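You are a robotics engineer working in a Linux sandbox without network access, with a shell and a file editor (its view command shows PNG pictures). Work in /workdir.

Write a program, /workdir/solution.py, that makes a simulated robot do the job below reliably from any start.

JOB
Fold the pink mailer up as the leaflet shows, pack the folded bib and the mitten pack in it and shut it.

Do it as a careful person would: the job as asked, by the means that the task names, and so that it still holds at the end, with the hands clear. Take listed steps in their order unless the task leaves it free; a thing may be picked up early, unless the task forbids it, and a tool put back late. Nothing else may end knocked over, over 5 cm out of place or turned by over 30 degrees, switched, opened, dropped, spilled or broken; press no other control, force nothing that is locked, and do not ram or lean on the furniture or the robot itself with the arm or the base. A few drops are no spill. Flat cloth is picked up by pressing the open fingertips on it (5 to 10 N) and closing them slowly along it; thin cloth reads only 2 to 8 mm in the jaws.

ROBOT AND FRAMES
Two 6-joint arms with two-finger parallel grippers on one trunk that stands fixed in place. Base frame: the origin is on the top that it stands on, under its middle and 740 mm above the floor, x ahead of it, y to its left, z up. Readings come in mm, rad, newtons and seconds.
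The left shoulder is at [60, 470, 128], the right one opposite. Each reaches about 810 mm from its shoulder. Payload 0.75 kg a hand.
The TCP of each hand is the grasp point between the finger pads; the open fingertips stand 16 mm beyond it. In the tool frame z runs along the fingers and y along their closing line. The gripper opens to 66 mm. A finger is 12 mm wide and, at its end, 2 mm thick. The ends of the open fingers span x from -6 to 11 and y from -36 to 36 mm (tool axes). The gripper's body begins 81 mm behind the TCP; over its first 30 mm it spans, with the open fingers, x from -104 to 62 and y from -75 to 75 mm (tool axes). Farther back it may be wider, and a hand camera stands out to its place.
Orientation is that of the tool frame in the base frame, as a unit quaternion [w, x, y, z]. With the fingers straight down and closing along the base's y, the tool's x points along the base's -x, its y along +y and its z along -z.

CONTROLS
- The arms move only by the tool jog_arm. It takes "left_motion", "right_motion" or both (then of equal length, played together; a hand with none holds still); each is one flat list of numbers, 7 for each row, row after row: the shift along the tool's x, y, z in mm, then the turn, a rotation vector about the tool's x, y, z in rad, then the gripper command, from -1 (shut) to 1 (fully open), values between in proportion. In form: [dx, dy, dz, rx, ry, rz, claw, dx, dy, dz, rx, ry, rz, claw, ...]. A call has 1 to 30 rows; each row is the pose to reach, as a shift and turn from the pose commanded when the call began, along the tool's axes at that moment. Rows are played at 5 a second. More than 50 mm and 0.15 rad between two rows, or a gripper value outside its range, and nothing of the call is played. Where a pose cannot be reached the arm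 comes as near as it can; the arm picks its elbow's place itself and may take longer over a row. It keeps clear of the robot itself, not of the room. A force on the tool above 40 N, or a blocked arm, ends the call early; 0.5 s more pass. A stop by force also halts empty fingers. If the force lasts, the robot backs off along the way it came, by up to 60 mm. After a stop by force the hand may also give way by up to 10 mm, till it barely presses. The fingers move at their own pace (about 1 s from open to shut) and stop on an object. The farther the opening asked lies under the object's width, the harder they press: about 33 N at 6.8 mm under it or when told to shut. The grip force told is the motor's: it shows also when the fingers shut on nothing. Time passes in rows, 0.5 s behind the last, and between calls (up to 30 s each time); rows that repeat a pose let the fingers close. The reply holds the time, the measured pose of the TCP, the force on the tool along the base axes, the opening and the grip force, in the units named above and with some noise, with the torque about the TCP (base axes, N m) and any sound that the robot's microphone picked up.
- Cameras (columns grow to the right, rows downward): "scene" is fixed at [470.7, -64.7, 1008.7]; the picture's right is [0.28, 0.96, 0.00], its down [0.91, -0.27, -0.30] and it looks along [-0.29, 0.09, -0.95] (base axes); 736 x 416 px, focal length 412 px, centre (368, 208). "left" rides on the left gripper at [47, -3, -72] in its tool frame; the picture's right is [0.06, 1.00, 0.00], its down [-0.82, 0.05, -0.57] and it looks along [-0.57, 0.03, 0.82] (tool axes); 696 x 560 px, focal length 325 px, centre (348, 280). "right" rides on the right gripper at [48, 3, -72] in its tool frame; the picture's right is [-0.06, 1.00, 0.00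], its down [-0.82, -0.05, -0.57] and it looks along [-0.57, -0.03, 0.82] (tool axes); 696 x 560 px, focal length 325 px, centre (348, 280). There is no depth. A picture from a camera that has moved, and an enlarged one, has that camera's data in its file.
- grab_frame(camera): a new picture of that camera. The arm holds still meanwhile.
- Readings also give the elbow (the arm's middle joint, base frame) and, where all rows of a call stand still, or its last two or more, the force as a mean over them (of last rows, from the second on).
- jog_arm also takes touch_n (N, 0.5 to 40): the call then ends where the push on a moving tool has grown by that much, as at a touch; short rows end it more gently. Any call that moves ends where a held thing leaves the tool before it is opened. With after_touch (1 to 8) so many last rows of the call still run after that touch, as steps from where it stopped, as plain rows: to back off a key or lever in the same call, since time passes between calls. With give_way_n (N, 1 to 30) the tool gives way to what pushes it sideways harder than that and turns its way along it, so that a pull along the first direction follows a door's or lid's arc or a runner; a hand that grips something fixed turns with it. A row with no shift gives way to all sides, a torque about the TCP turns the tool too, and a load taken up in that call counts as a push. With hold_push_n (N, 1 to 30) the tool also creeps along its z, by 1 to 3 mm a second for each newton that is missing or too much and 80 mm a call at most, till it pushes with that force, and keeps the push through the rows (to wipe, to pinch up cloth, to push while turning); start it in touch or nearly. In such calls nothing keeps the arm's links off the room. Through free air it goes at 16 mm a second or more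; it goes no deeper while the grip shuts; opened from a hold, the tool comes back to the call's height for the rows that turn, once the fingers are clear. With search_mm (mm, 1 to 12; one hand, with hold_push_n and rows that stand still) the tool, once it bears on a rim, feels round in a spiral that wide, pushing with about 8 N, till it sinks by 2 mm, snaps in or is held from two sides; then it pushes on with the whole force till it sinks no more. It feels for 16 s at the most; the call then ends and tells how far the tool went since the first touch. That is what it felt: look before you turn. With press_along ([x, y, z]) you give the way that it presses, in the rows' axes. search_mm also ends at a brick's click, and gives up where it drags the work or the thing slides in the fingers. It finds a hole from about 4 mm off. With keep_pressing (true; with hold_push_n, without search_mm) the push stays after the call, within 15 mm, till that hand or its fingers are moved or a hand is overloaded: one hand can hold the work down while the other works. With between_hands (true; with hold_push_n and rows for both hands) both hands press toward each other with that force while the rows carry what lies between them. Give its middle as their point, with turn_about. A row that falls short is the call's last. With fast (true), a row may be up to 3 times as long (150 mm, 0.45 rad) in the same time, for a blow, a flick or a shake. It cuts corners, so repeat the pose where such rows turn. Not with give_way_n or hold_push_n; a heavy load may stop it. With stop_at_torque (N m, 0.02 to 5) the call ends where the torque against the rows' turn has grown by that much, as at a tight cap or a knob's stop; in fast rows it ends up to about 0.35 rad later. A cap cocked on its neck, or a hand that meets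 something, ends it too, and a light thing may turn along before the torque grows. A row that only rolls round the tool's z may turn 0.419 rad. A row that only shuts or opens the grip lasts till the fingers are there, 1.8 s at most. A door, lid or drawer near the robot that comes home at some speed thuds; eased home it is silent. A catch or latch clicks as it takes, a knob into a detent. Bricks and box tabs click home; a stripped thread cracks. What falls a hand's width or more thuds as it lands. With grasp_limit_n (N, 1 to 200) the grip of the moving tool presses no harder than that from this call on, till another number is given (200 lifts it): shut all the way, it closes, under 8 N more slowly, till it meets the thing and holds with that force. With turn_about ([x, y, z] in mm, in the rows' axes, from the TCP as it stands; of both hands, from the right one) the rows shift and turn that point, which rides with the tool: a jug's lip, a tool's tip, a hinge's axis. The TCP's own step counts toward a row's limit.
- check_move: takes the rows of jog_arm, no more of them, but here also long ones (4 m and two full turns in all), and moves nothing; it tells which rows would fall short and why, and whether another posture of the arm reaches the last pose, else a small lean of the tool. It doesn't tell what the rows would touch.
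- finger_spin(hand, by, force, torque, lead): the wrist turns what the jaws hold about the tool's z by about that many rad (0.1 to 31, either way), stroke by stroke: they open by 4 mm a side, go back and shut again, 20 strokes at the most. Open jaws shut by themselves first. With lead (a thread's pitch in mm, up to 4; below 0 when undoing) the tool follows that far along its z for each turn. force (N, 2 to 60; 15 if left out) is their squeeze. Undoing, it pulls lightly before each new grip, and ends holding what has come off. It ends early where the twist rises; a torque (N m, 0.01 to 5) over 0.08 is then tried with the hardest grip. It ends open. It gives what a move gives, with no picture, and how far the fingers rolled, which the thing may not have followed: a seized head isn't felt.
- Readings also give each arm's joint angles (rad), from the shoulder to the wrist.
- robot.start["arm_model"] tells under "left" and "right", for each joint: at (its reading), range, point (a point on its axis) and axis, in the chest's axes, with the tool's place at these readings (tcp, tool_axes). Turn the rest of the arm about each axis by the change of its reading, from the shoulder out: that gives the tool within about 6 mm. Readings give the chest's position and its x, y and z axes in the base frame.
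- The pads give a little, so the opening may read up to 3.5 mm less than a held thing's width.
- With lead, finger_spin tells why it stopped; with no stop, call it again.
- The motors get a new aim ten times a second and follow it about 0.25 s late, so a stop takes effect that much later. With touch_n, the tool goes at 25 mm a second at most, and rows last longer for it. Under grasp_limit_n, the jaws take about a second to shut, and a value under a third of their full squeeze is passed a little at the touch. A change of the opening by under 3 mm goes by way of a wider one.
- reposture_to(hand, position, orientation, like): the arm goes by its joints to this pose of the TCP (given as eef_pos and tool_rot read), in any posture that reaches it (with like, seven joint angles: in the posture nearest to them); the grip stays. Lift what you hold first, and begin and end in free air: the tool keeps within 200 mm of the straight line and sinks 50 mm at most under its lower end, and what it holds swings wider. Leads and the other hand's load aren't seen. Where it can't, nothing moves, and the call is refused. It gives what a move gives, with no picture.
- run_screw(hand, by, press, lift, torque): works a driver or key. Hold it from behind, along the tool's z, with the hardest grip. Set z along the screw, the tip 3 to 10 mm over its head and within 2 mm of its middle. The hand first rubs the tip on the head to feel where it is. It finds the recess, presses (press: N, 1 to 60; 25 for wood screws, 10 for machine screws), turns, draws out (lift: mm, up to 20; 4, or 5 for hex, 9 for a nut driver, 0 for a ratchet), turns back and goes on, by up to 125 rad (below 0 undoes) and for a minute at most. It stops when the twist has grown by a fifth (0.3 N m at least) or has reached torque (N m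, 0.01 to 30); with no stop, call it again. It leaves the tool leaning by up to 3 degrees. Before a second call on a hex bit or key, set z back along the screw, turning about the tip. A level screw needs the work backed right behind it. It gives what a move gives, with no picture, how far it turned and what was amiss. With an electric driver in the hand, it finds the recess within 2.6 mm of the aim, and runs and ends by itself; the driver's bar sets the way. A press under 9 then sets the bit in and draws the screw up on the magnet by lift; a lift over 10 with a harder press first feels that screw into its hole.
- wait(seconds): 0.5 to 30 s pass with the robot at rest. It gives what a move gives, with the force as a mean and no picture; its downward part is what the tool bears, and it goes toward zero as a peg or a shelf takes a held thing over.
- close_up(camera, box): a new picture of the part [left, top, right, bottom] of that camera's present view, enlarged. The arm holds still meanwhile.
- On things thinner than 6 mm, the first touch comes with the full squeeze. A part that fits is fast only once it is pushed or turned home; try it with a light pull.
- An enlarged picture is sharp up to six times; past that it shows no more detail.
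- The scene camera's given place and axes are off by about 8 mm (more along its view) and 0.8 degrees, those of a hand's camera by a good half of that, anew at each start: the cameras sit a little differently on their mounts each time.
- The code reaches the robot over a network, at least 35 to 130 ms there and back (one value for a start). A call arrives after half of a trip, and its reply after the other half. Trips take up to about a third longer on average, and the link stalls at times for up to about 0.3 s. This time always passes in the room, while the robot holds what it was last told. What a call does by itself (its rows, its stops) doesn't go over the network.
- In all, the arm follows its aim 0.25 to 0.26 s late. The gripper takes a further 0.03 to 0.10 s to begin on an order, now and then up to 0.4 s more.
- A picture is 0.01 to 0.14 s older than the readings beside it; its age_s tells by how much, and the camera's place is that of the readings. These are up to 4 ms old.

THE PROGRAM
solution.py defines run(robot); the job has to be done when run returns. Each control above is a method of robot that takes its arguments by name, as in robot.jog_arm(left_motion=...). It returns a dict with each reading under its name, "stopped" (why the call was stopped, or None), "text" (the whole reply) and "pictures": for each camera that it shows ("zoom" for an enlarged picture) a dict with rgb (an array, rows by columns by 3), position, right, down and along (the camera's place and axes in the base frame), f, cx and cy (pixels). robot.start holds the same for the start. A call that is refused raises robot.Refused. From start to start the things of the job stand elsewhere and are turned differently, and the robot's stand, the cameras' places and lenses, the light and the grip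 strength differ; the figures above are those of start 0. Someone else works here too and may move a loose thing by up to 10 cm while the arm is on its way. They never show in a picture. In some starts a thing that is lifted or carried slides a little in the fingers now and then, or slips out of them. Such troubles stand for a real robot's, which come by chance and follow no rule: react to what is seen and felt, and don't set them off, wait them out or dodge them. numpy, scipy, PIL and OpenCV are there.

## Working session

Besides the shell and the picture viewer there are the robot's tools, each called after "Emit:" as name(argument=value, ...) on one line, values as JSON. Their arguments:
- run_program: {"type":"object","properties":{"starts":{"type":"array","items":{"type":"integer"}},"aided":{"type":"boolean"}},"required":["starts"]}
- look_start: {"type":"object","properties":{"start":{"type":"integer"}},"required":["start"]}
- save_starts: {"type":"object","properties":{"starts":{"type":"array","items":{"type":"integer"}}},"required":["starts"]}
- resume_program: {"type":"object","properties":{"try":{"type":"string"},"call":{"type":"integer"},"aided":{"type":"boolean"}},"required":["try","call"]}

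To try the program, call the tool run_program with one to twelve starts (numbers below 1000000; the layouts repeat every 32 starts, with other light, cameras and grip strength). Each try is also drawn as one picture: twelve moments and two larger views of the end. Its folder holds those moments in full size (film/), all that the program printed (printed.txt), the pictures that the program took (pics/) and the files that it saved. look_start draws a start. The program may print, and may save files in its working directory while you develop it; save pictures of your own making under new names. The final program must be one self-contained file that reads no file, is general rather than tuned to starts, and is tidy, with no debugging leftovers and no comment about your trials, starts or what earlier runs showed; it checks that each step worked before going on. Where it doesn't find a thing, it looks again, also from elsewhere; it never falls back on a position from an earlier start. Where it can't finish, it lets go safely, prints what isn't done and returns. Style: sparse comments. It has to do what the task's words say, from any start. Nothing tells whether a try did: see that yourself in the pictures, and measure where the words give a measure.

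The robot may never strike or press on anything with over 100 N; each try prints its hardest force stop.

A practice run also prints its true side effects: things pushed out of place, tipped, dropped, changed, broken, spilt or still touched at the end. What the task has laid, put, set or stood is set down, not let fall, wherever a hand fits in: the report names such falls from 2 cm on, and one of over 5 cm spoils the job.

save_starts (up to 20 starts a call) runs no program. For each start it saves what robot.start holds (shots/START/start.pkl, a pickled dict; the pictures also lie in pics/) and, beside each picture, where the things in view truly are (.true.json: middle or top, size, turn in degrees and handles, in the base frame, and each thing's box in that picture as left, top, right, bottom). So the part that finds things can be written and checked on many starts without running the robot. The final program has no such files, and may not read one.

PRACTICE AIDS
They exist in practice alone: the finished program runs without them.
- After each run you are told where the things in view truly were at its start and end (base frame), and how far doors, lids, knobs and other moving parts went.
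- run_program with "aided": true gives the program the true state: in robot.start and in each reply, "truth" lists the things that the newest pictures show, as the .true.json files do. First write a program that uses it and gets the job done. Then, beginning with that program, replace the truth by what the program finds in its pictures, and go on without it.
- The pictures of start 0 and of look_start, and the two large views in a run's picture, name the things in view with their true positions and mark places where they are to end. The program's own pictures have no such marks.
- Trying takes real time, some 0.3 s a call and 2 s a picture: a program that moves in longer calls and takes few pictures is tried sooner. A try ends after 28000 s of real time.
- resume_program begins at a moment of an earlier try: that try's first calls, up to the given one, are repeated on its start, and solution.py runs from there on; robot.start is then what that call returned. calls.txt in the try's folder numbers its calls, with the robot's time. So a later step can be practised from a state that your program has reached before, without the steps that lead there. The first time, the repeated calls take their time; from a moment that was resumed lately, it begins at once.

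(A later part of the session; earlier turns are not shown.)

Emit:
run_program(starts=[207,212,213,214,215,216,217,218,219,220,221,239], aided=true)

```text
start 207: the program ran to its end; ended at 1203 s after 439 calls; force stops 0; side effects: none; picture: runs/072_start207/film.png
truly, at the start (base frame, mm): pink mailer middle [172.0, 69.0, 2.0], turned 121.0 degrees; folded bib middle [103.0, -304.0, 9.0], turned -60.0 degrees; pink mailer inside top [169.0, 66.0, 3.0], turned 121.0 degrees; mitten pack middle [287.0, 310.0, 9.0], turned -11.0 degrees; pink mailer left wall top middle [252.0, -64.0, 2.0], turned to 0.0 degrees (shut 90.0, open 0.0); pink mailer left inner wall middle [270.0, -94.0, 2.0], turned to 0.0 degrees (shut 90.0, open 0.0); pink mailer left outer wall middle [234.0, -34.0, 2.0], turned to -0.0 degrees (shut 90.0, open 0.0); pink mailer left front ear middle [300.0, 18.0, 2.0], turned to -0.0 degrees (shut 90.0, open 0.0); pink mailer left back ear middle [156.0, -68.0, 2.0], turned to 0.0 degrees (shut 90.0, open 0.0); pink mailer front wall middle [245.0, 112.0, 2.0], turned to 0.0 degrees (shut 90.0, open 0.0); pink mailer back wall middle [99.0, 25.0, 2.0], turned to -0.0 degrees (shut 90.0, open 0.0); pink mailer left lid wing middle [78.0, -105.0, 2.0], turned to 0.0 degrees (shut 90.0, open 0.0); pink mailer right front ear middle [189.0, 205.0, 2.0], turned to -0.0 degrees (shut 90.0, open 0.0); pink mailer lid middle [27.0, -19.0, 2.0], turned to -0.0 degrees (shut 90.0, open 0.0); pink mailer right outer wall middle [111.0, 172.0, 2.0], turned to -0.0 degrees (shut 90.0, open 0.0); pink mailer right wall top middle [93.0, 201.0, 2.0], turned to 0.0 degrees (shut 90.0, open 0.0)
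truly, at the end (base frame, mm): pink mailer middle [232.0, 16.0, 2.0], turned 97.0 degrees; folded bib middle [221.0, 13.0, 12.0], turned -84.0 degrees; pink mailer inside top [228.0, 16.0, 3.0], turned 97.0 degrees; mitten pack middle [221.0, 13.0, 29.0], turned -84.0 degrees; pink mailer right wall top middle [222.0, 101.0, 65.0], turned to 85.8 degrees (shut 90.0, open 0.0); pink mailer right front ear middle [252.0, 104.0, 32.0], turned to 89.7 degrees (shut 90.0, open 0.0); pink mailer right outer wall middle [221.0, 104.0, 33.0], turned to 89.6 degrees (shut 90.0, open 0.0); pink mailer right inner wall middle [222.0, 97.0, 34.0], turned to 93.5 degrees (shut 90.0, open 0.0); pink mailer right lid wing middle [222.0, 92.0, 39.0], turned to 90.9 degrees (shut 90.0, open 0.0); pink mailer left wall top middle [242.0, -68.0, 65.0], turned to 83.5 degrees (shut 90.0, open 0.0); pink mailer left outer wall middle [242.0, -72.0, 33.0], turned to 89.6 degrees (shut 90.0, open 0.0); pink mailer left front ear middle [272.0, -65.0, 32.0], turned to 89.5 degrees (shut 90.0, open 0.0); pink mailer left inner wall middle [241.0, -64.0, 34.0], turned to 95.8 degrees (shut 90.0, open 0.0); pink mailer left back ear middle [212.0, -72.0, 31.0], turned to 89.5 degrees (shut 90.0, open 0.0); pink mailer left lid wing middle [239.0, -59.0, 39.0], turned to 94.0 degrees (shut 90.0, open 0.0); pink mailer lid middle [231.0, 16.0, 63.0], turned to 90.9 degrees (shut 90.0, open 0.0)
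truly, parts that move: pink mailer left wall top turns from 90 (shut) to 0 (open) degrees: 0 at the start, -0.1 to 83.8 on the way, 83.5 at the end; pink mailer left inner wall turns from 90 (shut) to 0 (open) degrees: 0 at the start, -0.2 to 109.1 on the way, 95.8 at the end; pink mailer left outer wall turns from 90 (shut) to 0 (open) degrees: -0 at the start, -0 to 90.3 on the way, 89.6 at the end; pink mailer left front ear turns from 90 (shut) to 0 (open) degrees: -0 at the start, -18.6 to 159.5 on the way, 89.5 at the end; pink mailer left back ear turns from 90 (shut) to 0 (open) degrees: 0 at the start, -30.4 to 159.9 on the way, 89.5 at the end; pink mailer front wall turns from 90 (shut) to 0 (open) degrees: 0 at the start, 0 to 145 on the way, 89.1 at the end; pink mailer back wall turns from 90 (shut) to 0 (open) degrees: -0 at the start, -1.6 to 148.8 on the way, 91.2 at the end; pink mailer left lid wing turns from 90 (shut) to 0 (open) degrees: 0 at the start, 0 to 160.3 on the way, 94 at the end

start 212: the program ran to its end; ended at 1213 s after 442 calls; force stops 0; side effects: none; picture: runs/072_start212/film.png
truly, at the start (base frame, mm): pink mailer middle [152.0, -13.0, 2.0], turned 107.0 degrees; folded bib middle [110.0, -302.0, 9.0], turned 113.0 degrees; pink mailer inside top [148.0, -14.0, 3.0], turned 107.0 degrees; mitten pack middle [57.0, 288.0, 9.0], turned 30.0 degrees; pink mailer left front ear middle [264.0, -92.0, 2.0], turned to -0.0 degrees (shut 90.0, open 0.0); pink mailer left outer wall middle [187.0, -128.0, 2.0], turned to -0.0 degrees (shut 90.0, open 0.0); pink mailer left wall top middle [198.0, -161.0, 2.0], turned to 0.0 degrees (shut 90.0, open 0.0); pink mailer left inner wall middle [208.0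, -194.0, 2.0], turned to 0.0 degrees (shut 90.0, open 0.0); pink mailer front wall middle [233.0, 12.0, 2.0], turned to 0.0 degrees (shut 90.0, open 0.0); pink mailer right front ear middle [199.0, 116.0, 2.0], turned to -0.0 degrees (shut 90.0, open 0.0); pink mailer left back ear middle [104.0, -142.0, 2.0], turned to 0.0 degrees (shut 90.0, open 0.0); pink mailer back wall middle [70.0, -39.0, 2.0], turned to -0.0 degrees (shut 90.0, open 0.0); pink mailer right outer wall middle [116.0, 101.0, 2.0], turned to -0.0 degrees (shut 90.0, open 0.0); pink mailer right wall top middle [105.0, 135.0, 2.0], turned to 0.0 degrees (shut 90.0, open 0.0); pink mailer left lid wing middle [20.0, -159.0, 2.0], turned to 0.0 degrees (shut 90.0, open 0.0); pink mailer right inner wall middle [95.0, 167.0, 2.0], turned to 0.0 degrees (shut 90.0, open 0.0)
truly, at the end (base frame, mm): pink mailer middle [227.0, 19.0, 2.0], turned 97.0 degrees; folded bib middle [217.0, 15.0, 12.0], turned 96.0 degrees; pink mailer inside top [223.0, 18.0, 3.0], turned 97.0 degrees; mitten pack middle [219.0, 21.0, 29.0], turned 97.0 degrees; pink mailer right wall top middle [218.0, 103.0, 65.0], turned to 84.7 degrees (shut 90.0, open 0.0); pink mailer right front ear middle [248.0, 107.0, 32.0], turned to 89.9 degrees (shut 90.0, open 0.0); pink mailer right outer wall middle [217.0, 107.0, 33.0], turned to 89.6 degrees (shut 90.0, open 0.0); pink mailer right inner wall middle [218.0, 100.0, 34.0], turned to 94.7 degrees (shut 90.0, open 0.0); pink mailer right lid wing middle [218.0, 94.0, 40.0], turned to 93.9 degrees (shut 90.0, open 0.0); pink mailer left wall top middle [237.0, -66.0, 65.0], turned to 83.3 degrees (shut 90.0, open 0.0); pink mailer left outer wall middle [237.0, -69.0,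 33.0], turned to 89.6 degrees (shut 90.0, open 0.0); pink mailer left front ear middle [267.0, -62.0, 32.0], turned to 89.5 degrees (shut 90.0, open 0.0); pink mailer left inner wall middle [237.0, -62.0, 34.0], turned to 96.0 degrees (shut 90.0, open 0.0); pink mailer left back ear middle [208.0, -69.0, 31.0], turned to 89.5 degrees (shut 90.0, open 0.0); pink mailer left lid wing middle [235.0, -56.0, 40.0], turned to 94.3 degrees (shut 90.0, open 0.0); pink mailer lid middle [227.0, 19.0, 63.0], turned to 90.7 degrees (shut 90.0, open 0.0)
truly, parts that move: pink mailer left front ear turns from 90 (shut) to 0 (open) degrees: -0 at the start, -21.2 to 160.1 on the way, 89.5 at the end; pink mailer left outer wall turns from 90 (shut) to 0 (open) degrees: -0 at the start, -0.2 to 90.5 on the way, 89.6 at the end; pink mailer left wall top turns from 90 (shut) to 0 (open) degrees: 0 at the start, -0.1 to 83.5 on the way, 83.3 at the end; pink mailer left inner wall turns from 90 (shut) to 0 (open) degrees: 0 at the start, -0.2 to 108.3 on the way, 96 at the end; pink mailer front wall turns from 90 (shut) to 0 (open) degrees: 0 at the start, -0.7 to 146 on the way, 89.2 at the end; pink mailer right front ear turns from 90 (shut) to 0 (open) degrees: -0 at the start, -28 to 158.4 on the way, 89.9 at the end; pink mailer left back ear turns from 90 (shut) to 0 (open) degrees: 0 at the start, -28.1 to 159.7 on the way, 89.5 at the end; pink mailer back wall turns from 90 (shut) to 0 (open) degrees: -0 at the start, -1.5 to 148.2 on the way, 91.2 at the end

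start 213: the program ran to its end; ended at 1223 s after 443 calls; force stops 0; side effects: none; picture: runs/072_start213/film.png
truly, at the start (base frame, mm): pink mailer middle [245.0, -27.0, 2.0], turned 124.0 degrees; folded bib middle [197.0, -513.0, 9.0], turned 76.0 degrees; pink mailer inside top [241.0, -29.0, 3.0], turned 124.0 degrees; mitten pack middle [9.0, 189.0, 9.0], turned -12.0 degrees; pink mailer front wall middle [315.0, 21.0, 2.0], turned to 0.0 degrees (shut 90.0, open 0.0); pink mailer left front ear middle [375.0, -70.0, 2.0], turned to -0.0 degrees (shut 90.0, open 0.0); pink mailer left outer wall middle [312.0, -126.0, 2.0], turned to -0.0 degrees (shut 90.0, open 0.0); pink mailer back wall middle [174.0, -75.0, 2.0], turned to -0.0 degrees (shut 90.0, open 0.0); pink mailer right front ear middle [254.0, 110.0, 2.0], turned to -0.0 degrees (shut 90.0, open 0.0); pink mailer right outer wall middle [178.0, 73.0, 2.0], turned to -0.0 degrees (shut 90.0, open 0.0); pink mailer left wall top middle [331.0, -155.0, 2.0], turned to 0.0 degrees (shut 90.0, open 0.0); pink mailer left back ear middle [236.0, -164.0, 2.0], turned to 0.0 degrees (shut 90.0, open 0.0); pink mailer right back ear middle [114.0, 17.0, 2.0], turned to 0.0 degrees (shut 90.0, open 0.0); pink mailer right wall top middle [158.0, 102.0, 2.0], turned to 0.0 degrees (shut 90.0, open 0.0); pink mailer left inner wall middle [350.0, -184.0, 2.0], turned to 0.0 degrees (shut 90.0, open 0.0); pink mailer right inner wall middle [139.0, 130.0, 2.0], turned to 0.0 degrees (shut 90.0, open 0.0)
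truly, at the end (base frame, mm): pink mailer middle [226.0, 23.0, 2.0], turned 97.0 degrees; folded bib middle [214.0, 20.0, 12.0], turned -84.0 degrees; pink mailer inside top [222.0, 22.0, 3.0], turned 97.0 degrees; mitten pack middle [214.0, 25.0, 29.0], turned -84.0 degrees; pink mailer right wall top middle [216.0, 108.0, 65.0], turned to 85.1 degrees (shut 90.0, open 0.0); pink mailer right front ear middle [246.0, 111.0, 32.0], turned to 89.5 degrees (shut 90.0, open 0.0); pink mailer right outer wall middle [215.0, 111.0, 33.0], turned to 89.6 degrees (shut 90.0, open 0.0); pink mailer right inner wall middle [216.0, 104.0, 34.0], turned to 94.2 degrees (shut 90.0, open 0.0); pink mailer right lid wing middle [216.0, 98.0, 39.0], turned to 91.9 degrees (shut 90.0, open 0.0); pink mailer left wall top middle [236.0, -62.0, 65.0], turned to 83.2 degrees (shut 90.0, open 0.0); pink mailer left outer wall middle [236.0, -65.0, 33.0], turned to 89.6 degrees (shut 90.0, open 0.0); pink mailer left inner wall middle [236.0, -58.0, 34.0], turned to 96.1 degrees (shut 90.0, open 0.0); pink mailer left back ear middle [207.0, -65.0, 31.0], turned to 89.5 degrees (shut 90.0, open 0.0); pink mailer left lid wing middle [234.0, -52.0, 39.0], turned to 92.9 degrees (shut 90.0, open 0.0); pink mailer lid middle [226.0, 23.0, 62.0], turned to 91.2 degrees (shut 90.0, open 0.0); pink mailer front wall middle [280.0, 29.0, 33.0], turned to 89.1 degrees (shut 90.0, open 0.0)
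truly, parts that move: pink mailer front wall turns from 90 (shut) to 0 (open) degrees: 0 at the start, 0 to 147.4 on the way, 89.1 at the end; pink mailer left front ear turns from 90 (shut) to 0 (open) degrees: -0 at the start, -25 to 162.3 on the way, 89.5 at the end; pink mailer left outer wall turns from 90 (shut) to 0 (open) degrees: -0 at the start, -0 to 90.4 on the way, 89.6 at the end; pink mailer back wall turns from 90 (shut) to 0 (open) degrees: -0 at the start, -1.7 to 148.9 on the way, 91.2 at the end; pink mailer right front ear turns from 90 (shut) to 0 (open) degrees: -0 at the start, -30.2 to 158.8 on the way, 89.5 at the end; pink mailer right outer wall turns from 90 (shut) to 0 (open) degrees: -0 at the start, -0 to 90.4 on the way, 89.6 at the end; pink mailer left wall top turns from 90 (shut) to 0 (open) degrees: 0 at the start, 0 to 83.4 on the way, 83.2 at the end; pink mailer left back ear turns from 90 (shut) to 0 (open) degrees: 0 at the start, -31.3 to 160.4 on the way, 89.5 at the end

start 214: the program ran to its end; ended at 1572 s after 542 calls; force stops 0; side effects: none; picture: runs/072_start214/film.png
truly, at the start (base frame, mm): pink mailer middle [198.0, -5.0, 2.0], turned 76.0 degrees; folded bib middle [156.0, -318.0, 9.0], turned 104.0 degrees; pink mailer inside top [194.0, -4.0, 3.0], turned 76.0 degrees; mitten pack middle [189.0, 279.0, 9.0], turned 45.0 degrees; pink mailer left front ear middle [253.0, -131.0, 2.0], turned to -0.0 degrees (shut 90.0, open 0.0); pink mailer right front ear middle [306.0, 80.0, 2.0], turned to -0.0 degrees (shut 90.0, open 0.0); pink mailer right wall top middle [236.0, 145.0, 2.0], turned to 0.0 degrees (shut 90.0, open 0.0); pink mailer right inner wall middle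 [245.0, 179.0, 2.0], turned to 0.0 degrees (shut 90.0, open 0.0); pink mailer right outer wall middle [228.0, 112.0, 2.0], turned to -0.0 degrees (shut 90.0, open 0.0); pink mailer front wall middle [281.0, -26.0, 2.0], turned to 0.0 degrees (shut 90.0, open 0.0); pink mailer left outer wall middle [169.0, -121.0, 2.0], turned to -0.0 degrees (shut 90.0, open 0.0); pink mailer left wall top middle [160.0, -155.0, 2.0], turned to 0.0 degrees (shut 90.0, open 0.0); pink mailer left inner wall middle [152.0, -188.0, 2.0], turned to 0.0 degrees (shut 90.0, open 0.0); pink mailer right back ear middle [143.0, 121.0, 2.0], turned to 0.0 degrees (shut 90.0, open 0.0); pink mailer left back ear middle [90.0, -89.0, 2.0], turned to 0.0 degrees (shut 90.0, open 0.0); pink mailer back wall middle [115.0, 16.0, 2.0], turned to -0.0 degrees (shut 90.0, open 0.0)
truly, at the end (base frame, mm): pink mailer middle [229.0, 6.0, 2.0], turned 97.0 degrees; folded bib middle [220.0, 3.0, 12.0], turned 96.0 degrees; pink mailer inside top [225.0, 5.0, 3.0], turned 97.0 degrees; mitten pack middle [216.0, 5.0, 29.0], turned 96.0 degrees; pink mailer right wall top middle [219.0, 91.0, 65.0], turned to 83.6 degrees (shut 90.0, open 0.0); pink mailer left wall top middle [238.0, -79.0, 65.0], turned to 82.9 degrees (shut 90.0, open 0.0); pink mailer right front ear middle [249.0, 94.0, 32.0], turned to 89.5 degrees (shut 90.0, open 0.0); pink mailer right outer wall middle [218.0, 94.0, 33.0], turned to 89.6 degrees (shut 90.0, open 0.0); pink mailer right lid wing middle [222.0, 81.0, 46.0], turned to 93.4 degrees (shut 90.0, open 0.0); pink mailer right inner wall middle [219.0, 87.0, 34.0], turned to 95.7 degrees (shut 90.0, open 0.0); pink mailer left outer wall middle [239.0, -82.0,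 33.0], turned to 89.6 degrees (shut 90.0, open 0.0); pink mailer left front ear middle [269.0, -75.0, 32.0], turned to 89.5 degrees (shut 90.0, open 0.0); pink mailer left lid wing middle [239.0, -69.0, 46.0], turned to 93.4 degrees (shut 90.0, open 0.0); pink mailer left inner wall middle [238.0, -75.0, 34.0], turned to 96.4 degrees (shut 90.0, open 0.0); pink mailer left back ear middle [209.0, -82.0, 31.0], turned to 89.5 degrees (shut 90.0, open 0.0); pink mailer lid middle [228.0, 6.0, 69.0], turned to 83.8 degrees (shut 90.0, open 0.0)
truly, parts that move: pink mailer left front ear turns from 90 (shut) to 0 (open) degrees: -0 at the start, -26.4 to 158.5 on the way, 89.5 at the end; pink mailer right front ear turns from 90 (shut) to 0 (open) degrees: -0 at the start, -19.6 to 157 on the way, 89.5 at the end; pink mailer right wall top turns from 90 (shut) to 0 (open) degrees: 0 at the start, 0 to 84.7 on the way, 83.6 at the end; pink mailer right inner wall turns from 90 (shut) to 0 (open) degrees: 0 at the start, -0.1 to 105.3 on the way, 95.7 at the end; pink mailer right outer wall turns from 90 (shut) to 0 (open) degrees: -0 at the start, -0 to 90.4 on the way, 89.6 at the end; pink mailer front wall turns from 90 (shut) to 0 (open) degrees: 0 at the start, 0 to 145.4 on the way, 88.8 at the end; pink mailer left outer wall turns from 90 (shut) to 0 (open) degrees: -0 at the start, -0 to 90.4 on the way, 89.6 at the end; pink mailer left wall top turns from 90 (shut) to 0 (open) degrees: 0 at the start, 0 to 83.5 on the way, 82.9 at the end

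start 215: the program ran to its end; ended at 1241 s after 446 calls; force stops 0; side effects: none; picture: runs/072_start215/film.png
truly, at the start (base frame, mm): pink mailer middle [183.0, -31.0, 2.0], turned 67.0 degrees; folded bib middle [276.0, -399.0, 9.0], turned -126.0 degrees; pink mailer inside top [179.0, -29.0, 3.0], turned 67.0 degrees; mitten pack middle [247.0, 270.0, 9.0], turned 30.0 degrees; pink mailer right front ear middle [303.0, 36.0, 2.0], turned to -0.0 degrees (shut 90.0, open 0.0); pink mailer right outer wall middle [230.0, 79.0, 2.0], turned to -0.0 degrees (shut 90.0, open 0.0); pink mailer right wall top middle [244.0, 111.0, 2.0], turned to 0.0 degrees (shut 90.0, open 0.0); pink mailer right inner wall middle [257.0, 143.0, 2.0], turned to 0.0 degrees (shut 90.0, open 0.0); pink mailer front wall middle [261.0, -65.0, 2.0], turned to 0.0 degrees (shut 90.0, open 0.0); pink mailer right back ear middle [148.0, 102.0, 2.0], turned to 0.0 degrees (shut 90.0, open 0.0); pink mailer left front ear middle [217.0, -164.0, 2.0], turned to -0.0 degrees (shut 90.0, open 0.0); pink mailer back wall middle [104.0, 3.0, 2.0], turned to -0.0 degrees (shut 90.0, open 0.0); pink mailer left outer wall middle [135.0, -141.0, 2.0], turned to -0.0 degrees (shut 90.0, open 0.0); pink mailer right lid wing middle [66.0, 128.0, 2.0], turned to 0.0 degrees (shut 90.0, open 0.0); pink mailer left inner wall middle [108.0, -205.0, 2.0], turned to 0.0 degrees (shut 90.0, open 0.0); pink mailer left wall top middle [122.0, -173.0, 2.0], turned to 0.0 degrees (shut 90.0, open 0.0)
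truly, at the end (base frame, mm): pink mailer middle [237.0, 19.0, 2.0], turned 96.0 degrees; folded bib middle [229.0, 17.0, 12.0], turned -84.0 degrees; pink mailer inside top [233.0, 19.0, 3.0], turned 96.0 degrees; mitten pack middle [228.0, 21.0, 29.0], turned -84.0 degrees; pink mailer right wall top middle [228.0, 104.0, 65.0], turned to 85.9 degrees (shut 90.0, open 0.0); pink mailer right front ear middle [258.0, 107.0, 32.0], turned to 89.8 degrees (shut 90.0, open 0.0); pink mailer right outer wall middle [227.0, 107.0, 33.0], turned to 89.6 degrees (shut 90.0, open 0.0); pink mailer right inner wall middle [228.0, 100.0, 34.0], turned to 93.4 degrees (shut 90.0, open 0.0); pink mailer right lid wing middle [228.0, 94.0, 40.0], turned to 94.7 degrees (shut 90.0, open 0.0); pink mailer left wall top middle [247.0, -65.0, 65.0], turned to 83.6 degrees (shut 90.0, open 0.0); pink mailer left outer wall middle [247.0, -69.0, 33.0], turned to 89.6 degrees (shut 90.0, open 0.0); pink mailer left front ear middle [277.0, -62.0, 32.0], turned to 89.5 degrees (shut 90.0, open 0.0); pink mailer left inner wall middle [246.0, -62.0, 34.0], turned to 95.7 degrees (shut 90.0, open 0.0); pink mailer left back ear middle [217.0, -69.0, 31.0], turned to 89.5 degrees (shut 90.0, open 0.0); pink mailer left lid wing middle [245.0, -56.0, 40.0], turned to 93.4 degrees (shut 90.0, open 0.0); pink mailer lid middle [237.0, 19.0, 63.0], turned to 90.1 degrees (shut 90.0, open 0.0)
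truly, parts that move: pink mailer right front ear turns from 90 (shut) to 0 (open) degrees: -0 at the start, -16.6 to 164.6 on the way, 89.8 at the end; pink mailer right outer wall turns from 90 (shut) to 0 (open) degrees: -0 at the start, -0.1 to 90.4 on the way, 89.6 at the end; pink mailer right wall top turns from 90 (shut) to 0 (open) degrees: 0 at the start, 0 to 86.2 on the way, 85.9 at the end; pink mailer right inner wall turns from 90 (shut) to 0 (open) degrees: 0 at the start, -0.1 to 103.7 on the way, 93.4 at the end; pink mailer front wall turns from 90 (shut) to 0 (open) degrees: 0 at the start, 0 to 144.2 on the way, 89.1 at the end; pink mailer right back ear turns from 90 (shut) to 0 (open) degrees: 0 at the start, -27.8 to 165.4 on the way, 89.8 at the end; pink mailer left front ear turns from 90 (shut) to 0 (open) degrees: -0 at the start, -25.5 to 158.1 on the way, 89.5 at the end; pink mailer back wall turns from 90 (shut) to 0 (open) degrees: -0 at the start, -1.7 to 148.1 on the way, 91.2 at the end

start 216: the program ran to its end; ended at 1229 s after 460 calls; force stops 0; side effects: none; picture: runs/072_start216/film.png
truly, at the start (base frame, mm): pink mailer middle [247.0, -23.0, 2.0], turned 128.0 degrees; folded bib middle [23.0, -298.0, 9.0], turned -166.0 degrees; pink mailer inside top [243.0, -26.0, 3.0], turned 128.0 degrees; mitten pack middle [237.0, 209.0, 9.0], turned -78.0 degrees; pink mailer front wall middle [314.0, 29.0, 2.0], turned to 0.0 degrees (shut 90.0, open 0.0); pink mailer right front ear middle [246.0, 114.0, 2.0], turned to -0.0 degrees (shut 90.0, open 0.0); pink mailer left front ear middle [380.0, -57.0, 2.0], turned to -0.0 degrees (shut 90.0, open 0.0); pink mailer left inner wall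 middle [363.0, -172.0, 2.0], turned to 0.0 degrees (shut 90.0, open 0.0); pink mailer right outer wall middle [173.0, 72.0, 2.0], turned to -0.0 degrees (shut 90.0, open 0.0); pink mailer left outer wall middle [320.0, -118.0, 2.0], turned to -0.0 degrees (shut 90.0, open 0.0); pink mailer left wall top middle [342.0, -145.0, 2.0], turned to 0.0 degrees (shut 90.0, open 0.0); pink mailer right wall top middle [151.0, 99.0, 2.0], turned to 0.0 degrees (shut 90.0, open 0.0); pink mailer back wall middle [179.0, -76.0, 2.0], turned to -0.0 degrees (shut 90.0, open 0.0); pink mailer right inner wall middle [130.0, 126.0, 2.0], turned to 0.0 degrees (shut 90.0, open 0.0); pink mailer left back ear middle [247.0, -161.0, 2.0], turned to 0.0 degrees (shut 90.0, open 0.0); pink mailer right back ear middle [113.0, 11.0, 2.0], turned to 0.0 degrees (shut 90.0, open 0.0)
truly, at the end (base frame, mm): pink mailer middle [229.0, 24.0, 2.0], turned 96.0 degrees; folded bib middle [218.0, 21.0, 12.0], turned -84.0 degrees; pink mailer inside top [225.0, 24.0, 3.0], turned 96.0 degrees; mitten pack middle [219.0, 27.0, 29.0], turned -84.0 degrees; pink mailer right wall top middle [219.0, 109.0, 65.0], turned to 84.7 degrees (shut 90.0, open 0.0); pink mailer right front ear middle [250.0, 112.0, 32.0], turned to 89.5 degrees (shut 90.0, open 0.0); pink mailer right outer wall middle [219.0, 112.0, 33.0], turned to 89.6 degrees (shut 90.0, open 0.0); pink mailer right inner wall middle [220.0, 105.0, 34.0], turned to 94.6 degrees (shut 90.0, open 0.0); pink mailer right lid wing middle [219.0, 99.0, 39.0], turned to 93.6 degrees (shut 90.0, open 0.0); pink mailer left wall top middle [238.0, -60.0, 65.0], turned to 83.5 degrees (shut 90.0, open 0.0); pink mailer left outer wall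 middle [239.0, -64.0, 33.0], turned to 89.6 degrees (shut 90.0, open 0.0); pink mailer left inner wall middle [238.0, -57.0, 34.0], turned to 95.8 degrees (shut 90.0, open 0.0); pink mailer left back ear middle [209.0, -64.0, 31.0], turned to 89.5 degrees (shut 90.0, open 0.0); pink mailer left lid wing middle [236.0, -52.0, 39.0], turned to 91.3 degrees (shut 90.0, open 0.0); pink mailer lid middle [228.0, 24.0, 62.0], turned to 91.3 degrees (shut 90.0, open 0.0); pink mailer front wall middle [283.0, 30.0, 33.0], turned to 89.1 degrees (shut 90.0, open 0.0)
truly, parts that move: pink mailer front wall turns from 90 (shut) to 0 (open) degrees: 0 at the start, -0.1 to 147.3 on the way, 89.1 at the end; pink mailer right front ear turns from 90 (shut) to 0 (open) degrees: -0 at the start, -30.1 to 160.7 on the way, 89.5 at the end; pink mailer left front ear turns from 90 (shut) to 0 (open) degrees: -0 at the start, -24.8 to 160.8 on the way, 89.5 at the end; pink mailer left inner wall turns from 90 (shut) to 0 (open) degrees: 0 at the start, 0 to 109.3 on the way, 95.8 at the end; pink mailer right outer wall turns from 90 (shut) to 0 (open) degrees: -0 at the start, -0 to 90.4 on the way, 89.6 at the end; pink mailer left outer wall turns from 90 (shut) to 0 (open) degrees: -0 at the start, -0 to 90.5 on the way, 89.6 at the end; pink mailer left wall top turns from 90 (shut) to 0 (open) degrees: 0 at the start, 0 to 89.9 on the way, 83.5 at the end; pink mailer right wall top turns from 90 (shut) to 0 (open) degrees: 0 at the start, 0 to 85 on the way, 84.7 at the end

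start 217: the program ran to its end; ended at 1603 s after 536 calls; force stops 0; side effects: none; picture: runs/072_start217/film.png
truly, at the start (base frame, mm): pink mailer middle [213.0, 45.0, 2.0], turned 59.0 degrees; folded bib middle [118.0, -285.0, 9.0], turned -178.0 degrees; pink mailer inside top [209.0, 47.0, 3.0], turned 59.0 degrees; mitten pack middle [284.0, 393.0, 9.0], turned 161.0 degrees; pink mailer front wall middle [286.0, 1.0, 2.0], turned to 0.0 degrees (shut 90.0, open 0.0); pink mailer left front ear middle [230.0, -92.0, 2.0], turned to -0.0 degrees (shut 90.0, open 0.0); pink mailer right inner wall middle [309.0, 207.0, 2.0], turned to 0.0 degrees (shut 90.0, open 0.0); pink mailer right front ear middle [340.0, 96.0, 2.0], turned to -0.0 degrees (shut 90.0, open 0.0); pink mailer left outer wall middle [152.0, -59.0, 2.0], turned to -0.0 degrees (shut 90.0, open 0.0); pink mailer left wall top middle [134.0, -89.0, 2.0], turned to 0.0 degrees (shut 90.0, open 0.0); pink mailer right wall top middle [291.0, 178.0, 2.0], turned to 0.0 degrees (shut 90.0, open 0.0); pink mailer left inner wall middle [116.0, -118.0, 2.0], turned to 0.0 degrees (shut 90.0, open 0.0); pink mailer right outer wall middle [274.0, 148.0, 2.0], turned to -0.0 degrees (shut 90.0, open 0.0); pink mailer back wall middle [139.0, 88.0, 2.0], turned to -0.0 degrees (shut 90.0, open 0.0); pink mailer left back ear middle [85.0, -6.0, 2.0], turned to 0.0 degrees (shut 90.0, open 0.0); pink mailer right back ear middle [195.0, 181.0, 2.0], turned to 0.0 degrees (shut 90.0, open 0.0)
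truly, at the end (base frame, mm): pink mailer middle [232.0, 16.0, 2.0], turned 96.0 degrees; folded bib middle [223.0, 11.0, 12.0], turned -84.0 degrees; pink mailer inside top [228.0, 16.0, 3.0], turned 96.0 degrees; mitten pack middle [220.0, 14.0, 29.0], turned 96.0 degrees; pink mailer right wall top middle [223.0, 101.0, 65.0], turned to 85.7 degrees (shut 90.0, open 0.0); pink mailer right front ear middle [254.0, 104.0, 32.0], turned to 89.5 degrees (shut 90.0, open 0.0); pink mailer right outer wall middle [223.0, 104.0, 33.0], turned to 89.6 degrees (shut 90.0, open 0.0); pink mailer right lid wing middle [226.0, 91.0, 46.0], turned to 95.0 degrees (shut 90.0, open 0.0); pink mailer right inner wall middle [223.0, 97.0, 34.0], turned to 93.6 degrees (shut 90.0, open 0.0); pink mailer left wall top middle [241.0, -68.0, 65.0], turned to 83.3 degrees (shut 90.0, open 0.0); pink mailer left outer wall middle [241.0, -72.0, 33.0], turned to 89.6 degrees (shut 90.0, open 0.0); pink mailer left lid wing middle [242.0, -59.0, 46.0], turned to 92.0 degrees (shut 90.0, open 0.0); pink mailer left front ear middle [271.0, -65.0, 32.0], turned to 89.5 degrees (shut 90.0, open 0.0); pink mailer left inner wall middle [240.0, -65.0, 34.0], turned to 96.0 degrees (shut 90.0, open 0.0); pink mailer left back ear middle [211.0, -71.0, 31.0], turned to 89.5 degrees (shut 90.0, open 0.0); pink mailer lid middle [231.0, 16.0, 69.0], turned to 83.5 degrees (shut 90.0, open 0.0)
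truly, parts that move: pink mailer front wall turns from 90 (shut) to 0 (open) degrees: 0 at the start, 0 to 147.4 on the way, 88.8 at the end; pink mailer left front ear turns from 90 (shut) to 0 (open) degrees: -0 at the start, -30.7 to 162.1 on the way, 89.5 at the end; pink mailer right inner wall turns from 90 (shut) to 0 (open) degrees: 0 at the start, -0.1 to 106.8 on the way, 93.6 at the end; pink mailer right front ear turns from 90 (shut) to 0 (open) degrees: -0 at the start, -25.2 to 159.3 on the way, 89.5 at the end; pink mailer left outer wall turns from 90 (shut) to 0 (open) degrees: -0 at the start, -0 to 90.4 on the way, 89.6 at the end; pink mailer left wall top turns from 90 (shut) to 0 (open) degrees: 0 at the start, 0 to 83.7 on the way, 83.3 at the end; pink mailer right wall top turns from 90 (shut) to 0 (open) degrees: 0 at the start, 0 to 85.8 on the way, 85.7 at the end; pink mailer left inner wall turns from 90 (shut) to 0 (open) degrees: 0 at the start, 0 to 109.9 on the way, 96 at the end

start 218: the program ran to its end; ended at 1226 s after 445 calls; force stops 0; side effects: none; picture: runs/072_start218/film.png
truly, at the start (base frame, mm): pink mailer middle [204.0, 52.0, 2.0], turned 72.0 degrees; folded bib middle [150.0, -323.0, 9.0], turned -60.0 degrees; pink mailer inside top [200.0, 53.0, 3.0], turned 72.0 degrees; mitten pack middle [298.0, 346.0, 9.0], turned -174.0 degrees; pink mailer left front ear middle [250.0, -77.0, 2.0], turned to -0.0 degrees (shut 90.0, open 0.0); pink mailer front wall middle [285.0, 26.0, 2.0], turned to 0.0 degrees (shut 90.0, open 0.0); pink mailer left outer wall middle [167.0, -62.0, 2.0], turned to -0.0 degrees (shut 90.0, open 0.0); pink mailer right front ear middle [317.0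, 130.0, 2.0], turned to -0.0 degrees (shut 90.0, open 0.0); pink mailer right wall top middle [252.0, 199.0, 2.0], turned to 0.0 degrees (shut 90.0, open 0.0); pink mailer right outer wall middle [241.0, 166.0, 2.0], turned to -0.0 degrees (shut 90.0, open 0.0); pink mailer left wall top middle [156.0, -95.0, 2.0], turned to 0.0 degrees (shut 90.0, open 0.0); pink mailer right inner wall middle [262.0, 232.0, 2.0], turned to 0.0 degrees (shut 90.0, open 0.0); pink mailer left inner wall middle [145.0, -128.0, 2.0], turned to 0.0 degrees (shut 90.0, open 0.0); pink mailer right back ear middle [157.0, 182.0, 2.0], turned to 0.0 degrees (shut 90.0, open 0.0); pink mailer left back ear middle [90.0, -25.0, 2.0], turned to 0.0 degrees (shut 90.0, open 0.0); pink mailer back wall middle [122.0, 79.0, 2.0], turned to -0.0 degrees (shut 90.0, open 0.0)
truly, at the end (base frame, mm): pink mailer middle [233.0, 23.0, 2.0], turned 97.0 degrees; folded bib middle [224.0, 19.0, 12.0], turned -84.0 degrees; pink mailer inside top [229.0, 23.0, 3.0], turned 97.0 degrees; mitten pack middle [223.0, 22.0, 29.0], turned 97.0 degrees; pink mailer right wall top middle [223.0, 108.0, 65.0], turned to 85.7 degrees (shut 90.0, open 0.0); pink mailer right front ear middle [253.0, 111.0, 32.0], turned to 89.8 degrees (shut 90.0, open 0.0); pink mailer right outer wall middle [222.0, 111.0, 33.0], turned to 89.6 degrees (shut 90.0, open 0.0); pink mailer right inner wall middle [223.0, 104.0, 34.0], turned to 93.6 degrees (shut 90.0, open 0.0); pink mailer right lid wing middle [223.0, 98.0, 39.0], turned to 92.8 degrees (shut 90.0, open 0.0); pink mailer left wall top middle [244.0, -61.0, 65.0], turned to 83.2 degrees (shut 90.0, open 0.0); pink mailer left outer wall middle [245.0, -65.0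, 33.0], turned to 89.6 degrees (shut 90.0, open 0.0); pink mailer left front ear middle [275.0, -57.0, 32.0], turned to 89.5 degrees (shut 90.0, open 0.0); pink mailer left inner wall middle [244.0, -58.0, 34.0], turned to 96.1 degrees (shut 90.0, open 0.0); pink mailer left back ear middle [215.0, -65.0, 31.0], turned to 89.5 degrees (shut 90.0, open 0.0); pink mailer left lid wing middle [242.0, -53.0, 39.0], turned to 91.4 degrees (shut 90.0, open 0.0); pink mailer lid middle [233.0, 23.0, 62.0], turned to 91.1 degrees (shut 90.0, open 0.0)
truly, parts that move: pink mailer left front ear turns from 90 (shut) to 0 (open) degrees: -0 at the start, -30.5 to 158.2 on the way, 89.5 at the end; pink mailer front wall turns from 90 (shut) to 0 (open) degrees: 0 at the start, 0 to 147.3 on the way, 89.3 at the end; pink mailer left outer wall turns from 90 (shut) to 0 (open) degrees: -0 at the start, -0 to 90.4 on the way, 89.6 at the end; pink mailer right front ear turns from 90 (shut) to 0 (open) degrees: -0 at the start, -24.8 to 159.8 on the way, 89.8 at the end; pink mailer right wall top turns from 90 (shut) to 0 (open) degrees: 0 at the start, 0 to 86.6 on the way, 85.7 at the end; pink mailer right outer wall turns from 90 (shut) to 0 (open) degrees: -0 at the start, -0 to 90.4 on the way, 89.6 at the end; pink mailer left wall top turns from 90 (shut) to 0 (open) degrees: 0 at the start, 0 to 83.4 on the way, 83.2 at the end; pink mailer right inner wall turns from 90 (shut) to 0 (open) degrees: 0 at the start, -0.1 to 110 on the way, 93.6 at the end

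start 219: the program ran to its end; ended at 1209 s after 442 calls; force stops 0; side effects: none; picture: runs/072_start219/film.png
truly, at the start (base frame, mm): pink mailer middle [214.0, -49.0, 2.0], turned 85.0 degrees; folded bib middle [210.0, -365.0, 9.0], turned -110.0 degrees; pink mailer inside top [210.0, -48.0, 3.0], turned 85.0 degrees; mitten pack middle [111.0, 327.0, 9.0], turned 41.0 degrees; pink mailer right front ear middle [308.0, 52.0, 2.0], turned to -0.0 degrees (shut 90.0, open 0.0); pink mailer right outer wall middle [226.0, 71.0, 2.0], turned to -0.0 degrees (shut 90.0, open 0.0); pink mailer right wall top middle [229.0, 105.0, 2.0], turned to 0.0 degrees (shut 90.0, open 0.0); pink mailer right inner wall middle [232.0, 139.0, 2.0], turned to 0.0 degrees (shut 90.0, open 0.0); pink mailer front wall middle [299.0, -57.0, 2.0], turned to 0.0 degrees (shut 90.0, open 0.0); pink mailer left front ear middle [288.0, -165.0, 2.0], turned to -0.0 degrees (shut 90.0, open 0.0); pink mailer left outer wall middle [203.0, -168.0, 2.0], turned to -0.0 degrees (shut 90.0, open 0.0); pink mailer left wall top middle [200.0, -203.0, 2.0], turned to 0.0 degrees (shut 90.0, open 0.0); pink mailer left inner wall middle [196.0, -237.0, 2.0], turned to 0.0 degrees (shut 90.0, open 0.0); pink mailer right back ear middle [141.0, 67.0, 2.0], turned to 0.0 degrees (shut 90.0, open 0.0); pink mailer back wall middle [129.0, -41.0, 2.0], turned to -0.0 degrees (shut 90.0, open 0.0); pink mailer left back ear middle [120.0, -149.0, 2.0], turned to 0.0 degrees (shut 90.0, open 0.0)
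truly, at the end (base frame, mm): pink mailer middle [238.0, 25.0, 2.0], turned 97.0 degrees; folded bib middle [229.0, 20.0, 12.0], turned -85.0 degrees; pink mailer inside top [234.0, 24.0, 3.0], turned 97.0 degrees; mitten pack middle [228.0, 22.0, 29.0], turned 98.0 degrees; pink mailer right wall top middle [227.0, 109.0, 65.0], turned to 86.4 degrees (shut 90.0, open 0.0); pink mailer right front ear middle [258.0, 113.0, 32.0], turned to 89.5 degrees (shut 90.0, open 0.0); pink mailer right outer wall middle [227.0, 112.0, 33.0], turned to 89.6 degrees (shut 90.0, open 0.0); pink mailer right inner wall middle [228.0, 105.0, 34.0], turned to 92.9 degrees (shut 90.0, open 0.0); pink mailer right lid wing middle [227.0, 99.0, 39.0], turned to 93.5 degrees (shut 90.0, open 0.0); pink mailer left wall top middle [249.0, -60.0, 65.0], turned to 81.2 degrees (shut 90.0, open 0.0); pink mailer left outer wall middle [249.0, -63.0, 33.0], turned to 89.6 degrees (shut 90.0, open 0.0); pink mailer left front ear middle [279.0, -56.0, 32.0], turned to 89.5 degrees (shut 90.0, open 0.0); pink mailer left inner wall middle [248.0, -56.0, 35.0], turned to 98.0 degrees (shut 90.0, open 0.0); pink mailer left back ear middle [220.0, -64.0, 31.0], turned to 89.5 degrees (shut 90.0, open 0.0); pink mailer left lid wing middle [247.0, -51.0, 39.0], turned to 91.8 degrees (shut 90.0, open 0.0); pink mailer lid middle [238.0, 25.0, 62.0], turned to 91.2 degrees (shut 90.0, open 0.0)
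truly, parts that move: pink mailer right front ear turns from 90 (shut) to 0 (open) degrees: -0 at the start, -24.5 to 156.7 on the way, 89.5 at the end; pink mailer right outer wall turns from 90 (shut) to 0 (open) degrees: -0 at the start, -0 to 90.4 on the way, 89.6 at the end; pink mailer right wall top turns from 90 (shut) to 0 (open) degrees: 0 at the start, 0 to 87.3 on the way, 86.4 at the end; pink mailer right inner wall turns from 90 (shut) to 0 (open) degrees: 0 at the start, -0.2 to 109.6 on the way, 92.9 at the end; pink mailer front wall turns from 90 (shut) to 0 (open) degrees: 0 at the start, 0 to 147.2 on the way, 89.1 at the end; pink mailer left front ear turns from 90 (shut) to 0 (open) degrees: -0 at the start, -30 to 162.5 on the way, 89.5 at the end; pink mailer left outer wall turns from 90 (shut) to 0 (open) degrees: -0 at the start, -0 to 90.4 on the way, 89.6 at the end; pink mailer left wall top turns from 90 (shut) to 0 (open) degrees: 0 at the start, 0 to 81.4 on the way, 81.2 at the end

start 220: the program ran to its end; ended at 1580 s after 550 calls; force stops 0; side effects: none; picture: runs/072_start220/film.png
truly, at the start (base frame, mm): pink mailer middle [176.0, -36.0, 2.0], turned 98.0 degrees; folded bib middle [200.0, -341.0, 9.0], turned 82.0 degrees; pink mailer inside top [172.0, -37.0, 3.0], turned 98.0 degrees; mitten pack middle [125.0, 315.0, 9.0], turned 84.0 degrees; pink mailer right front ear middle [243.0, 83.0, 2.0], turned to -0.0 degrees (shut 90.0, open 0.0); pink mailer front wall middle [260.0, -24.0, 2.0], turned to 0.0 degrees (shut 90.0, open 0.0); pink mailer left front ear middle [275.0, -132.0, 2.0], turned to -0.0 degrees (shut 90.0, open 0.0); pink mailer right outer wall middle [158.0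, 82.0, 2.0], turned to -0.0 degrees (shut 90.0, open 0.0); pink mailer right wall top middle [153.0, 117.0, 2.0], turned to 0.0 degrees (shut 90.0, open 0.0); pink mailer left inner wall middle [203.0, -223.0, 2.0], turned to 0.0 degrees (shut 90.0, open 0.0); pink mailer left wall top middle [198.0, -190.0, 2.0], turned to 0.0 degrees (shut 90.0, open 0.0); pink mailer right inner wall middle [148.0, 151.0, 2.0], turned to 0.0 degrees (shut 90.0, open 0.0); pink mailer left outer wall middle [193.0, -155.0, 2.0], turned to -0.0 degrees (shut 90.0, open 0.0); pink mailer right back ear middle [77.0, 59.0, 2.0], turned to 0.0 degrees (shut 90.0, open 0.0); pink mailer back wall middle [91.0, -49.0, 2.0], turned to -0.0 degrees (shut 90.0, open 0.0); pink mailer left back ear middle [108.0, -156.0, 2.0], turned to 0.0 degrees (shut 90.0, open 0.0)
truly, at the end (base frame, mm): pink mailer middle [233.0, 12.0, 2.0], turned 96.0 degrees; folded bib middle [224.0, 8.0, 12.0], turned 95.0 degrees; pink mailer inside top [229.0, 11.0, 3.0], turned 96.0 degrees; mitten pack middle [225.0, 12.0, 29.0], turned 96.0 degrees; pink mailer right wall top middle [225.0, 96.0, 65.0], turned to 84.7 degrees (shut 90.0, open 0.0); pink mailer right front ear middle [255.0, 99.0, 32.0], turned to 89.8 degrees (shut 90.0, open 0.0); pink mailer left wall top middle [242.0, -73.0, 65.0], turned to 83.5 degrees (shut 90.0, open 0.0); pink mailer right outer wall middle [224.0, 100.0, 33.0], turned to 89.6 degrees (shut 90.0, open 0.0); pink mailer right lid wing middle [228.0, 87.0, 48.0], turned to 94.1 degrees (shut 90.0, open 0.0); pink mailer right inner wall middle [225.0, 93.0, 34.0], turned to 94.6 degrees (shut 90.0, open 0.0); pink mailer left outer wall middle [242.0, -76.0,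 33.0], turned to 89.6 degrees (shut 90.0, open 0.0); pink mailer left lid wing middle [243.0, -63.0, 48.0], turned to 93.5 degrees (shut 90.0, open 0.0); pink mailer left front ear middle [272.0, -70.0, 32.0], turned to 89.5 degrees (shut 90.0, open 0.0); pink mailer left inner wall middle [241.0, -69.0, 34.0], turned to 95.8 degrees (shut 90.0, open 0.0); pink mailer left back ear middle [212.0, -76.0, 31.0], turned to 89.5 degrees (shut 90.0, open 0.0); pink mailer lid middle [233.0, 12.0, 71.0], turned to 81.9 degrees (shut 90.0, open 0.0)
truly, parts that move: pink mailer right front ear turns from 90 (shut) to 0 (open) degrees: -0 at the start, -19.6 to 158.1 on the way, 89.8 at the end; pink mailer front wall turns from 90 (shut) to 0 (open) degrees: 0 at the start, 0 to 145.4 on the way, 88.8 at the end; pink mailer left front ear turns from 90 (shut) to 0 (open) degrees: -0 at the start, -26.7 to 158.6 on the way, 89.5 at the end; pink mailer right outer wall turns from 90 (shut) to 0 (open) degrees: -0 at the start, -0 to 90.4 on the way, 89.6 at the end; pink mailer right wall top turns from 90 (shut) to 0 (open) degrees: 0 at the start, -0.1 to 86.1 on the way, 84.7 at the end; pink mailer left inner wall turns from 90 (shut) to 0 (open) degrees: 0 at the start, 0 to 108.4 on the way, 95.8 at the end; pink mailer left wall top turns from 90 (shut) to 0 (open) degrees: 0 at the start, 0 to 83.8 on the way, 83.5 at the end; pink mailer right inner wall turns from 90 (shut) to 0 (open) degrees: 0 at the start, -0.1 to 110.1 on the way, 94.6 at the end

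start 221: the program ran to its end; ended at 1243 s after 452 calls; force stops 0; side effects: none; picture: runs/072_start221/film.png
truly, at the start (base frame, mm): pink mailer middle [184.0, -55.0, 2.0], turned 105.0 degrees; folded bib middle [132.0, -317.0, 9.0], turned 119.0 degrees; pink mailer inside top [180.0, -56.0, 3.0], turned 105.0 degrees; mitten pack middle [219.0, 293.0, 9.0], turned 156.0 degrees; pink mailer right front ear middle [237.0, 71.0, 2.0], turned to -0.0 degrees (shut 90.0, open 0.0); pink mailer front wall middle [266.0, -34.0, 2.0], turned to 0.0 degrees (shut 90.0, open 0.0); pink mailer right outer wall middle [153.0, 61.0, 2.0], turned to -0.0 degrees (shut 90.0, open 0.0); pink mailer left front ear middle [292.0, -139.0, 2.0], turned to -0.0 degrees (shut 90.0, open 0.0); pink mailer right wall top middle [144.0, 95.0, 2.0], turned to 0.0 degrees (shut 90.0, open 0.0); pink mailer left inner wall middle [231.0, -238.0, 2.0], turned to 0.0 degrees (shut 90.0, open 0.0); pink mailer right inner wall middle [136.0, 128.0, 2.0], turned to 0.0 degrees (shut 90.0, open 0.0); pink mailer left wall top middle [223.0, -205.0, 2.0], turned to 0.0 degrees (shut 90.0, open 0.0); pink mailer left outer wall middle [214.0, -171.0, 2.0], turned to -0.0 degrees (shut 90.0, open 0.0); pink mailer right back ear middle [75.0, 29.0, 2.0], turned to 0.0 degrees (shut 90.0, open 0.0); pink mailer back wall middle [101.0, -77.0, 2.0], turned to -0.0 degrees (shut 90.0, open 0.0); pink mailer left back ear middle [130.0, -182.0, 2.0], turned to 0.0 degrees (shut 90.0, open 0.0)
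truly, at the end (base frame, mm): pink mailer middle [231.0, 22.0, 2.0], turned 97.0 degrees; folded bib middle [221.0, 18.0, 12.0], turned 96.0 degrees; pink mailer inside top [227.0, 21.0, 3.0], turned 97.0 degrees; mitten pack middle [220.0, 21.0, 29.0], turned 97.0 degrees; pink mailer right wall top middle [221.0, 107.0, 65.0], turned to 83.8 degrees (shut 90.0, open 0.0); pink mailer right front ear middle [251.0, 110.0, 32.0], turned to 89.5 degrees (shut 90.0, open 0.0); pink mailer right outer wall middle [220.0, 110.0, 33.0], turned to 89.6 degrees (shut 90.0, open 0.0); pink mailer right inner wall middle [221.0, 103.0, 34.0], turned to 95.5 degrees (shut 90.0, open 0.0); pink mailer right lid wing middle [221.0, 96.0, 39.0], turned to 95.2 degrees (shut 90.0, open 0.0); pink mailer left wall top middle [241.0, -63.0, 65.0], turned to 83.5 degrees (shut 90.0, open 0.0); pink mailer left outer wall middle [241.0, -66.0, 33.0], turned to 89.6 degrees (shut 90.0, open 0.0); pink mailer left front ear middle [271.0, -59.0, 32.0], turned to 89.5 degrees (shut 90.0, open 0.0); pink mailer left inner wall middle [240.0, -59.0, 34.0], turned to 95.9 degrees (shut 90.0, open 0.0); pink mailer left back ear middle [211.0, -66.0, 31.0], turned to 89.5 degrees (shut 90.0, open 0.0); pink mailer left lid wing middle [239.0, -53.0, 39.0], turned to 93.8 degrees (shut 90.0, open 0.0); pink mailer lid middle [230.0, 22.0, 62.0], turned to 91.1 degrees (shut 90.0, open 0.0)
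truly, parts that move: pink mailer right front ear turns from 90 (shut) to 0 (open) degrees: -0 at the start, -28.2 to 162.7 on the way, 89.5 at the end; pink mailer front wall turns from 90 (shut) to 0 (open) degrees: 0 at the start, 0 to 146 on the way, 89.2 at the end; pink mailer right outer wall turns from 90 (shut) to 0 (open) degrees: -0 at the start, -0 to 90.5 on the way, 89.6 at the end; pink mailer left front ear turns from 90 (shut) to 0 (open) degrees: -0 at the start, -21.2 to 159.9 on the way, 89.5 at the end; pink mailer right wall top turns from 90 (shut) to 0 (open) degrees: 0 at the start, 0 to 84 on the way, 83.8 at the end; pink mailer left inner wall turns from 90 (shut) to 0 (open) degrees: 0 at the start, -0.1 to 109.3 on the way, 95.9 at the end; pink mailer right inner wall turns from 90 (shut) to 0 (open) degrees: 0 at the start, 0 to 109.8 on the way, 95.5 at the end; pink mailer left wall top turns from 90 (shut) to 0 (open) degrees: 0 at the start, 0 to 83.6 on the way, 83.5 at the end

start 239: the program ran to its end; ended at 1213 s after 439 calls; force stops 0; side effects: none; picture: runs/072_start239/film.png
truly, at the start (base frame, mm): pink mailer middle [172.0, 68.0, 2.0], turned 121.0 degrees; folded bib middle [102.0, -304.0, 9.0], turned -60.0 degrees; pink mailer inside top [169.0, 66.0, 3.0], turned 121.0 degrees; mitten pack middle [288.0, 310.0, 9.0], turned -11.0 degrees; pink mailer left front ear middle [300.0, 18.0, 2.0], turned to -0.0 degrees (shut 90.0, open 0.0); pink mailer left inner wall middle [269.0, -94.0, 2.0], turned to 0.0 degrees (shut 90.0, open 0.0); pink mailer left wall top middle [252.0, -64.0, 2.0], turned to 0.0 degrees (shut 90.0, open 0.0); pink mailer left outer wall middle [234.0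, -35.0, 2.0], turned to -0.0 degrees (shut 90.0, open 0.0); pink mailer front wall middle [246.0, 112.0, 2.0], turned to 0.0 degrees (shut 90.0, open 0.0); pink mailer left back ear middle [156.0, -68.0, 2.0], turned to 0.0 degrees (shut 90.0, open 0.0); pink mailer back wall middle [99.0, 25.0, 2.0], turned to -0.0 degrees (shut 90.0, open 0.0); pink mailer left lid wing middle [78.0, -105.0, 2.0], turned to 0.0 degrees (shut 90.0, open 0.0); pink mailer right front ear middle [189.0, 205.0, 2.0], turned to -0.0 degrees (shut 90.0, open 0.0); pink mailer right outer wall middle [111.0, 171.0, 2.0], turned to -0.0 degrees (shut 90.0, open 0.0); pink mailer lid middle [27.0, -19.0, 2.0], turned to -0.0 degrees (shut 90.0, open 0.0); pink mailer right back ear middle [44.0, 119.0, 2.0], turned to 0.0 degrees (shut 90.0, open 0.0)
truly, at the end (base frame, mm): pink mailer middle [233.0, 18.0, 2.0], turned 97.0 degrees; folded bib middle [223.0, 16.0, 12.0], turned -84.0 degrees; pink mailer inside top [229.0, 18.0, 3.0], turned 97.0 degrees; mitten pack middle [224.0, 19.0, 29.0], turned -83.0 degrees; pink mailer right wall top middle [223.0, 103.0, 65.0], turned to 84.2 degrees (shut 90.0, open 0.0); pink mailer right front ear middle [253.0, 106.0, 32.0], turned to 90.0 degrees (shut 90.0, open 0.0); pink mailer right outer wall middle [223.0, 106.0, 33.0], turned to 89.6 degrees (shut 90.0, open 0.0); pink mailer right inner wall middle [223.0, 99.0, 34.0], turned to 95.1 degrees (shut 90.0, open 0.0); pink mailer right lid wing middle [223.0, 93.0, 39.0], turned to 94.8 degrees (shut 90.0, open 0.0); pink mailer left wall top middle [243.0, -66.0, 65.0], turned to 83.4 degrees (shut 90.0, open 0.0); pink mailer left outer wall middle [244.0, -70.0, 33.0], turned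 to 89.6 degrees (shut 90.0, open 0.0); pink mailer left front ear middle [274.0, -63.0, 32.0], turned to 89.5 degrees (shut 90.0, open 0.0); pink mailer left inner wall middle [243.0, -63.0, 34.0], turned to 95.9 degrees (shut 90.0, open 0.0); pink mailer left back ear middle [214.0, -70.0, 31.0], turned to 89.5 degrees (shut 90.0, open 0.0); pink mailer left lid wing middle [241.0, -56.0, 39.0], turned to 94.9 degrees (shut 90.0, open 0.0); pink mailer lid middle [233.0, 18.0, 62.0], turned to 91.3 degrees (shut 90.0, open 0.0)
truly, parts that move: pink mailer left front ear turns from 90 (shut) to 0 (open) degrees: -0 at the start, -21.1 to 161.2 on the way, 89.5 at the end; pink mailer left inner wall turns from 90 (shut) to 0 (open) degrees: 0 at the start, 0 to 108.1 on the way, 95.9 at the end; pink mailer left wall top turns from 90 (shut) to 0 (open) degrees: 0 at the start, -0.1 to 83.7 on the way, 83.4 at the end; pink mailer left outer wall turns from 90 (shut) to 0 (open) degrees: -0 at the start, -0 to 90.3 on the way, 89.6 at the end; pink mailer front wall turns from 90 (shut) to 0 (open) degrees: 0 at the start, 0 to 146 on the way, 89.1 at the end; pink mailer left back ear turns from 90 (shut) to 0 (open) degrees: 0 at the start, -27.8 to 161.4 on the way, 89.5 at the end; pink mailer back wall turns from 90 (shut) to 0 (open) degrees: -0 at the start, -1.1 to 148.1 on the way, 91.2 at the end; pink mailer left lid wing turns from 90 (shut) to 0 (open) degrees: 0 at the start, 0 to 165.3 on the way, 94.9 at the end
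```

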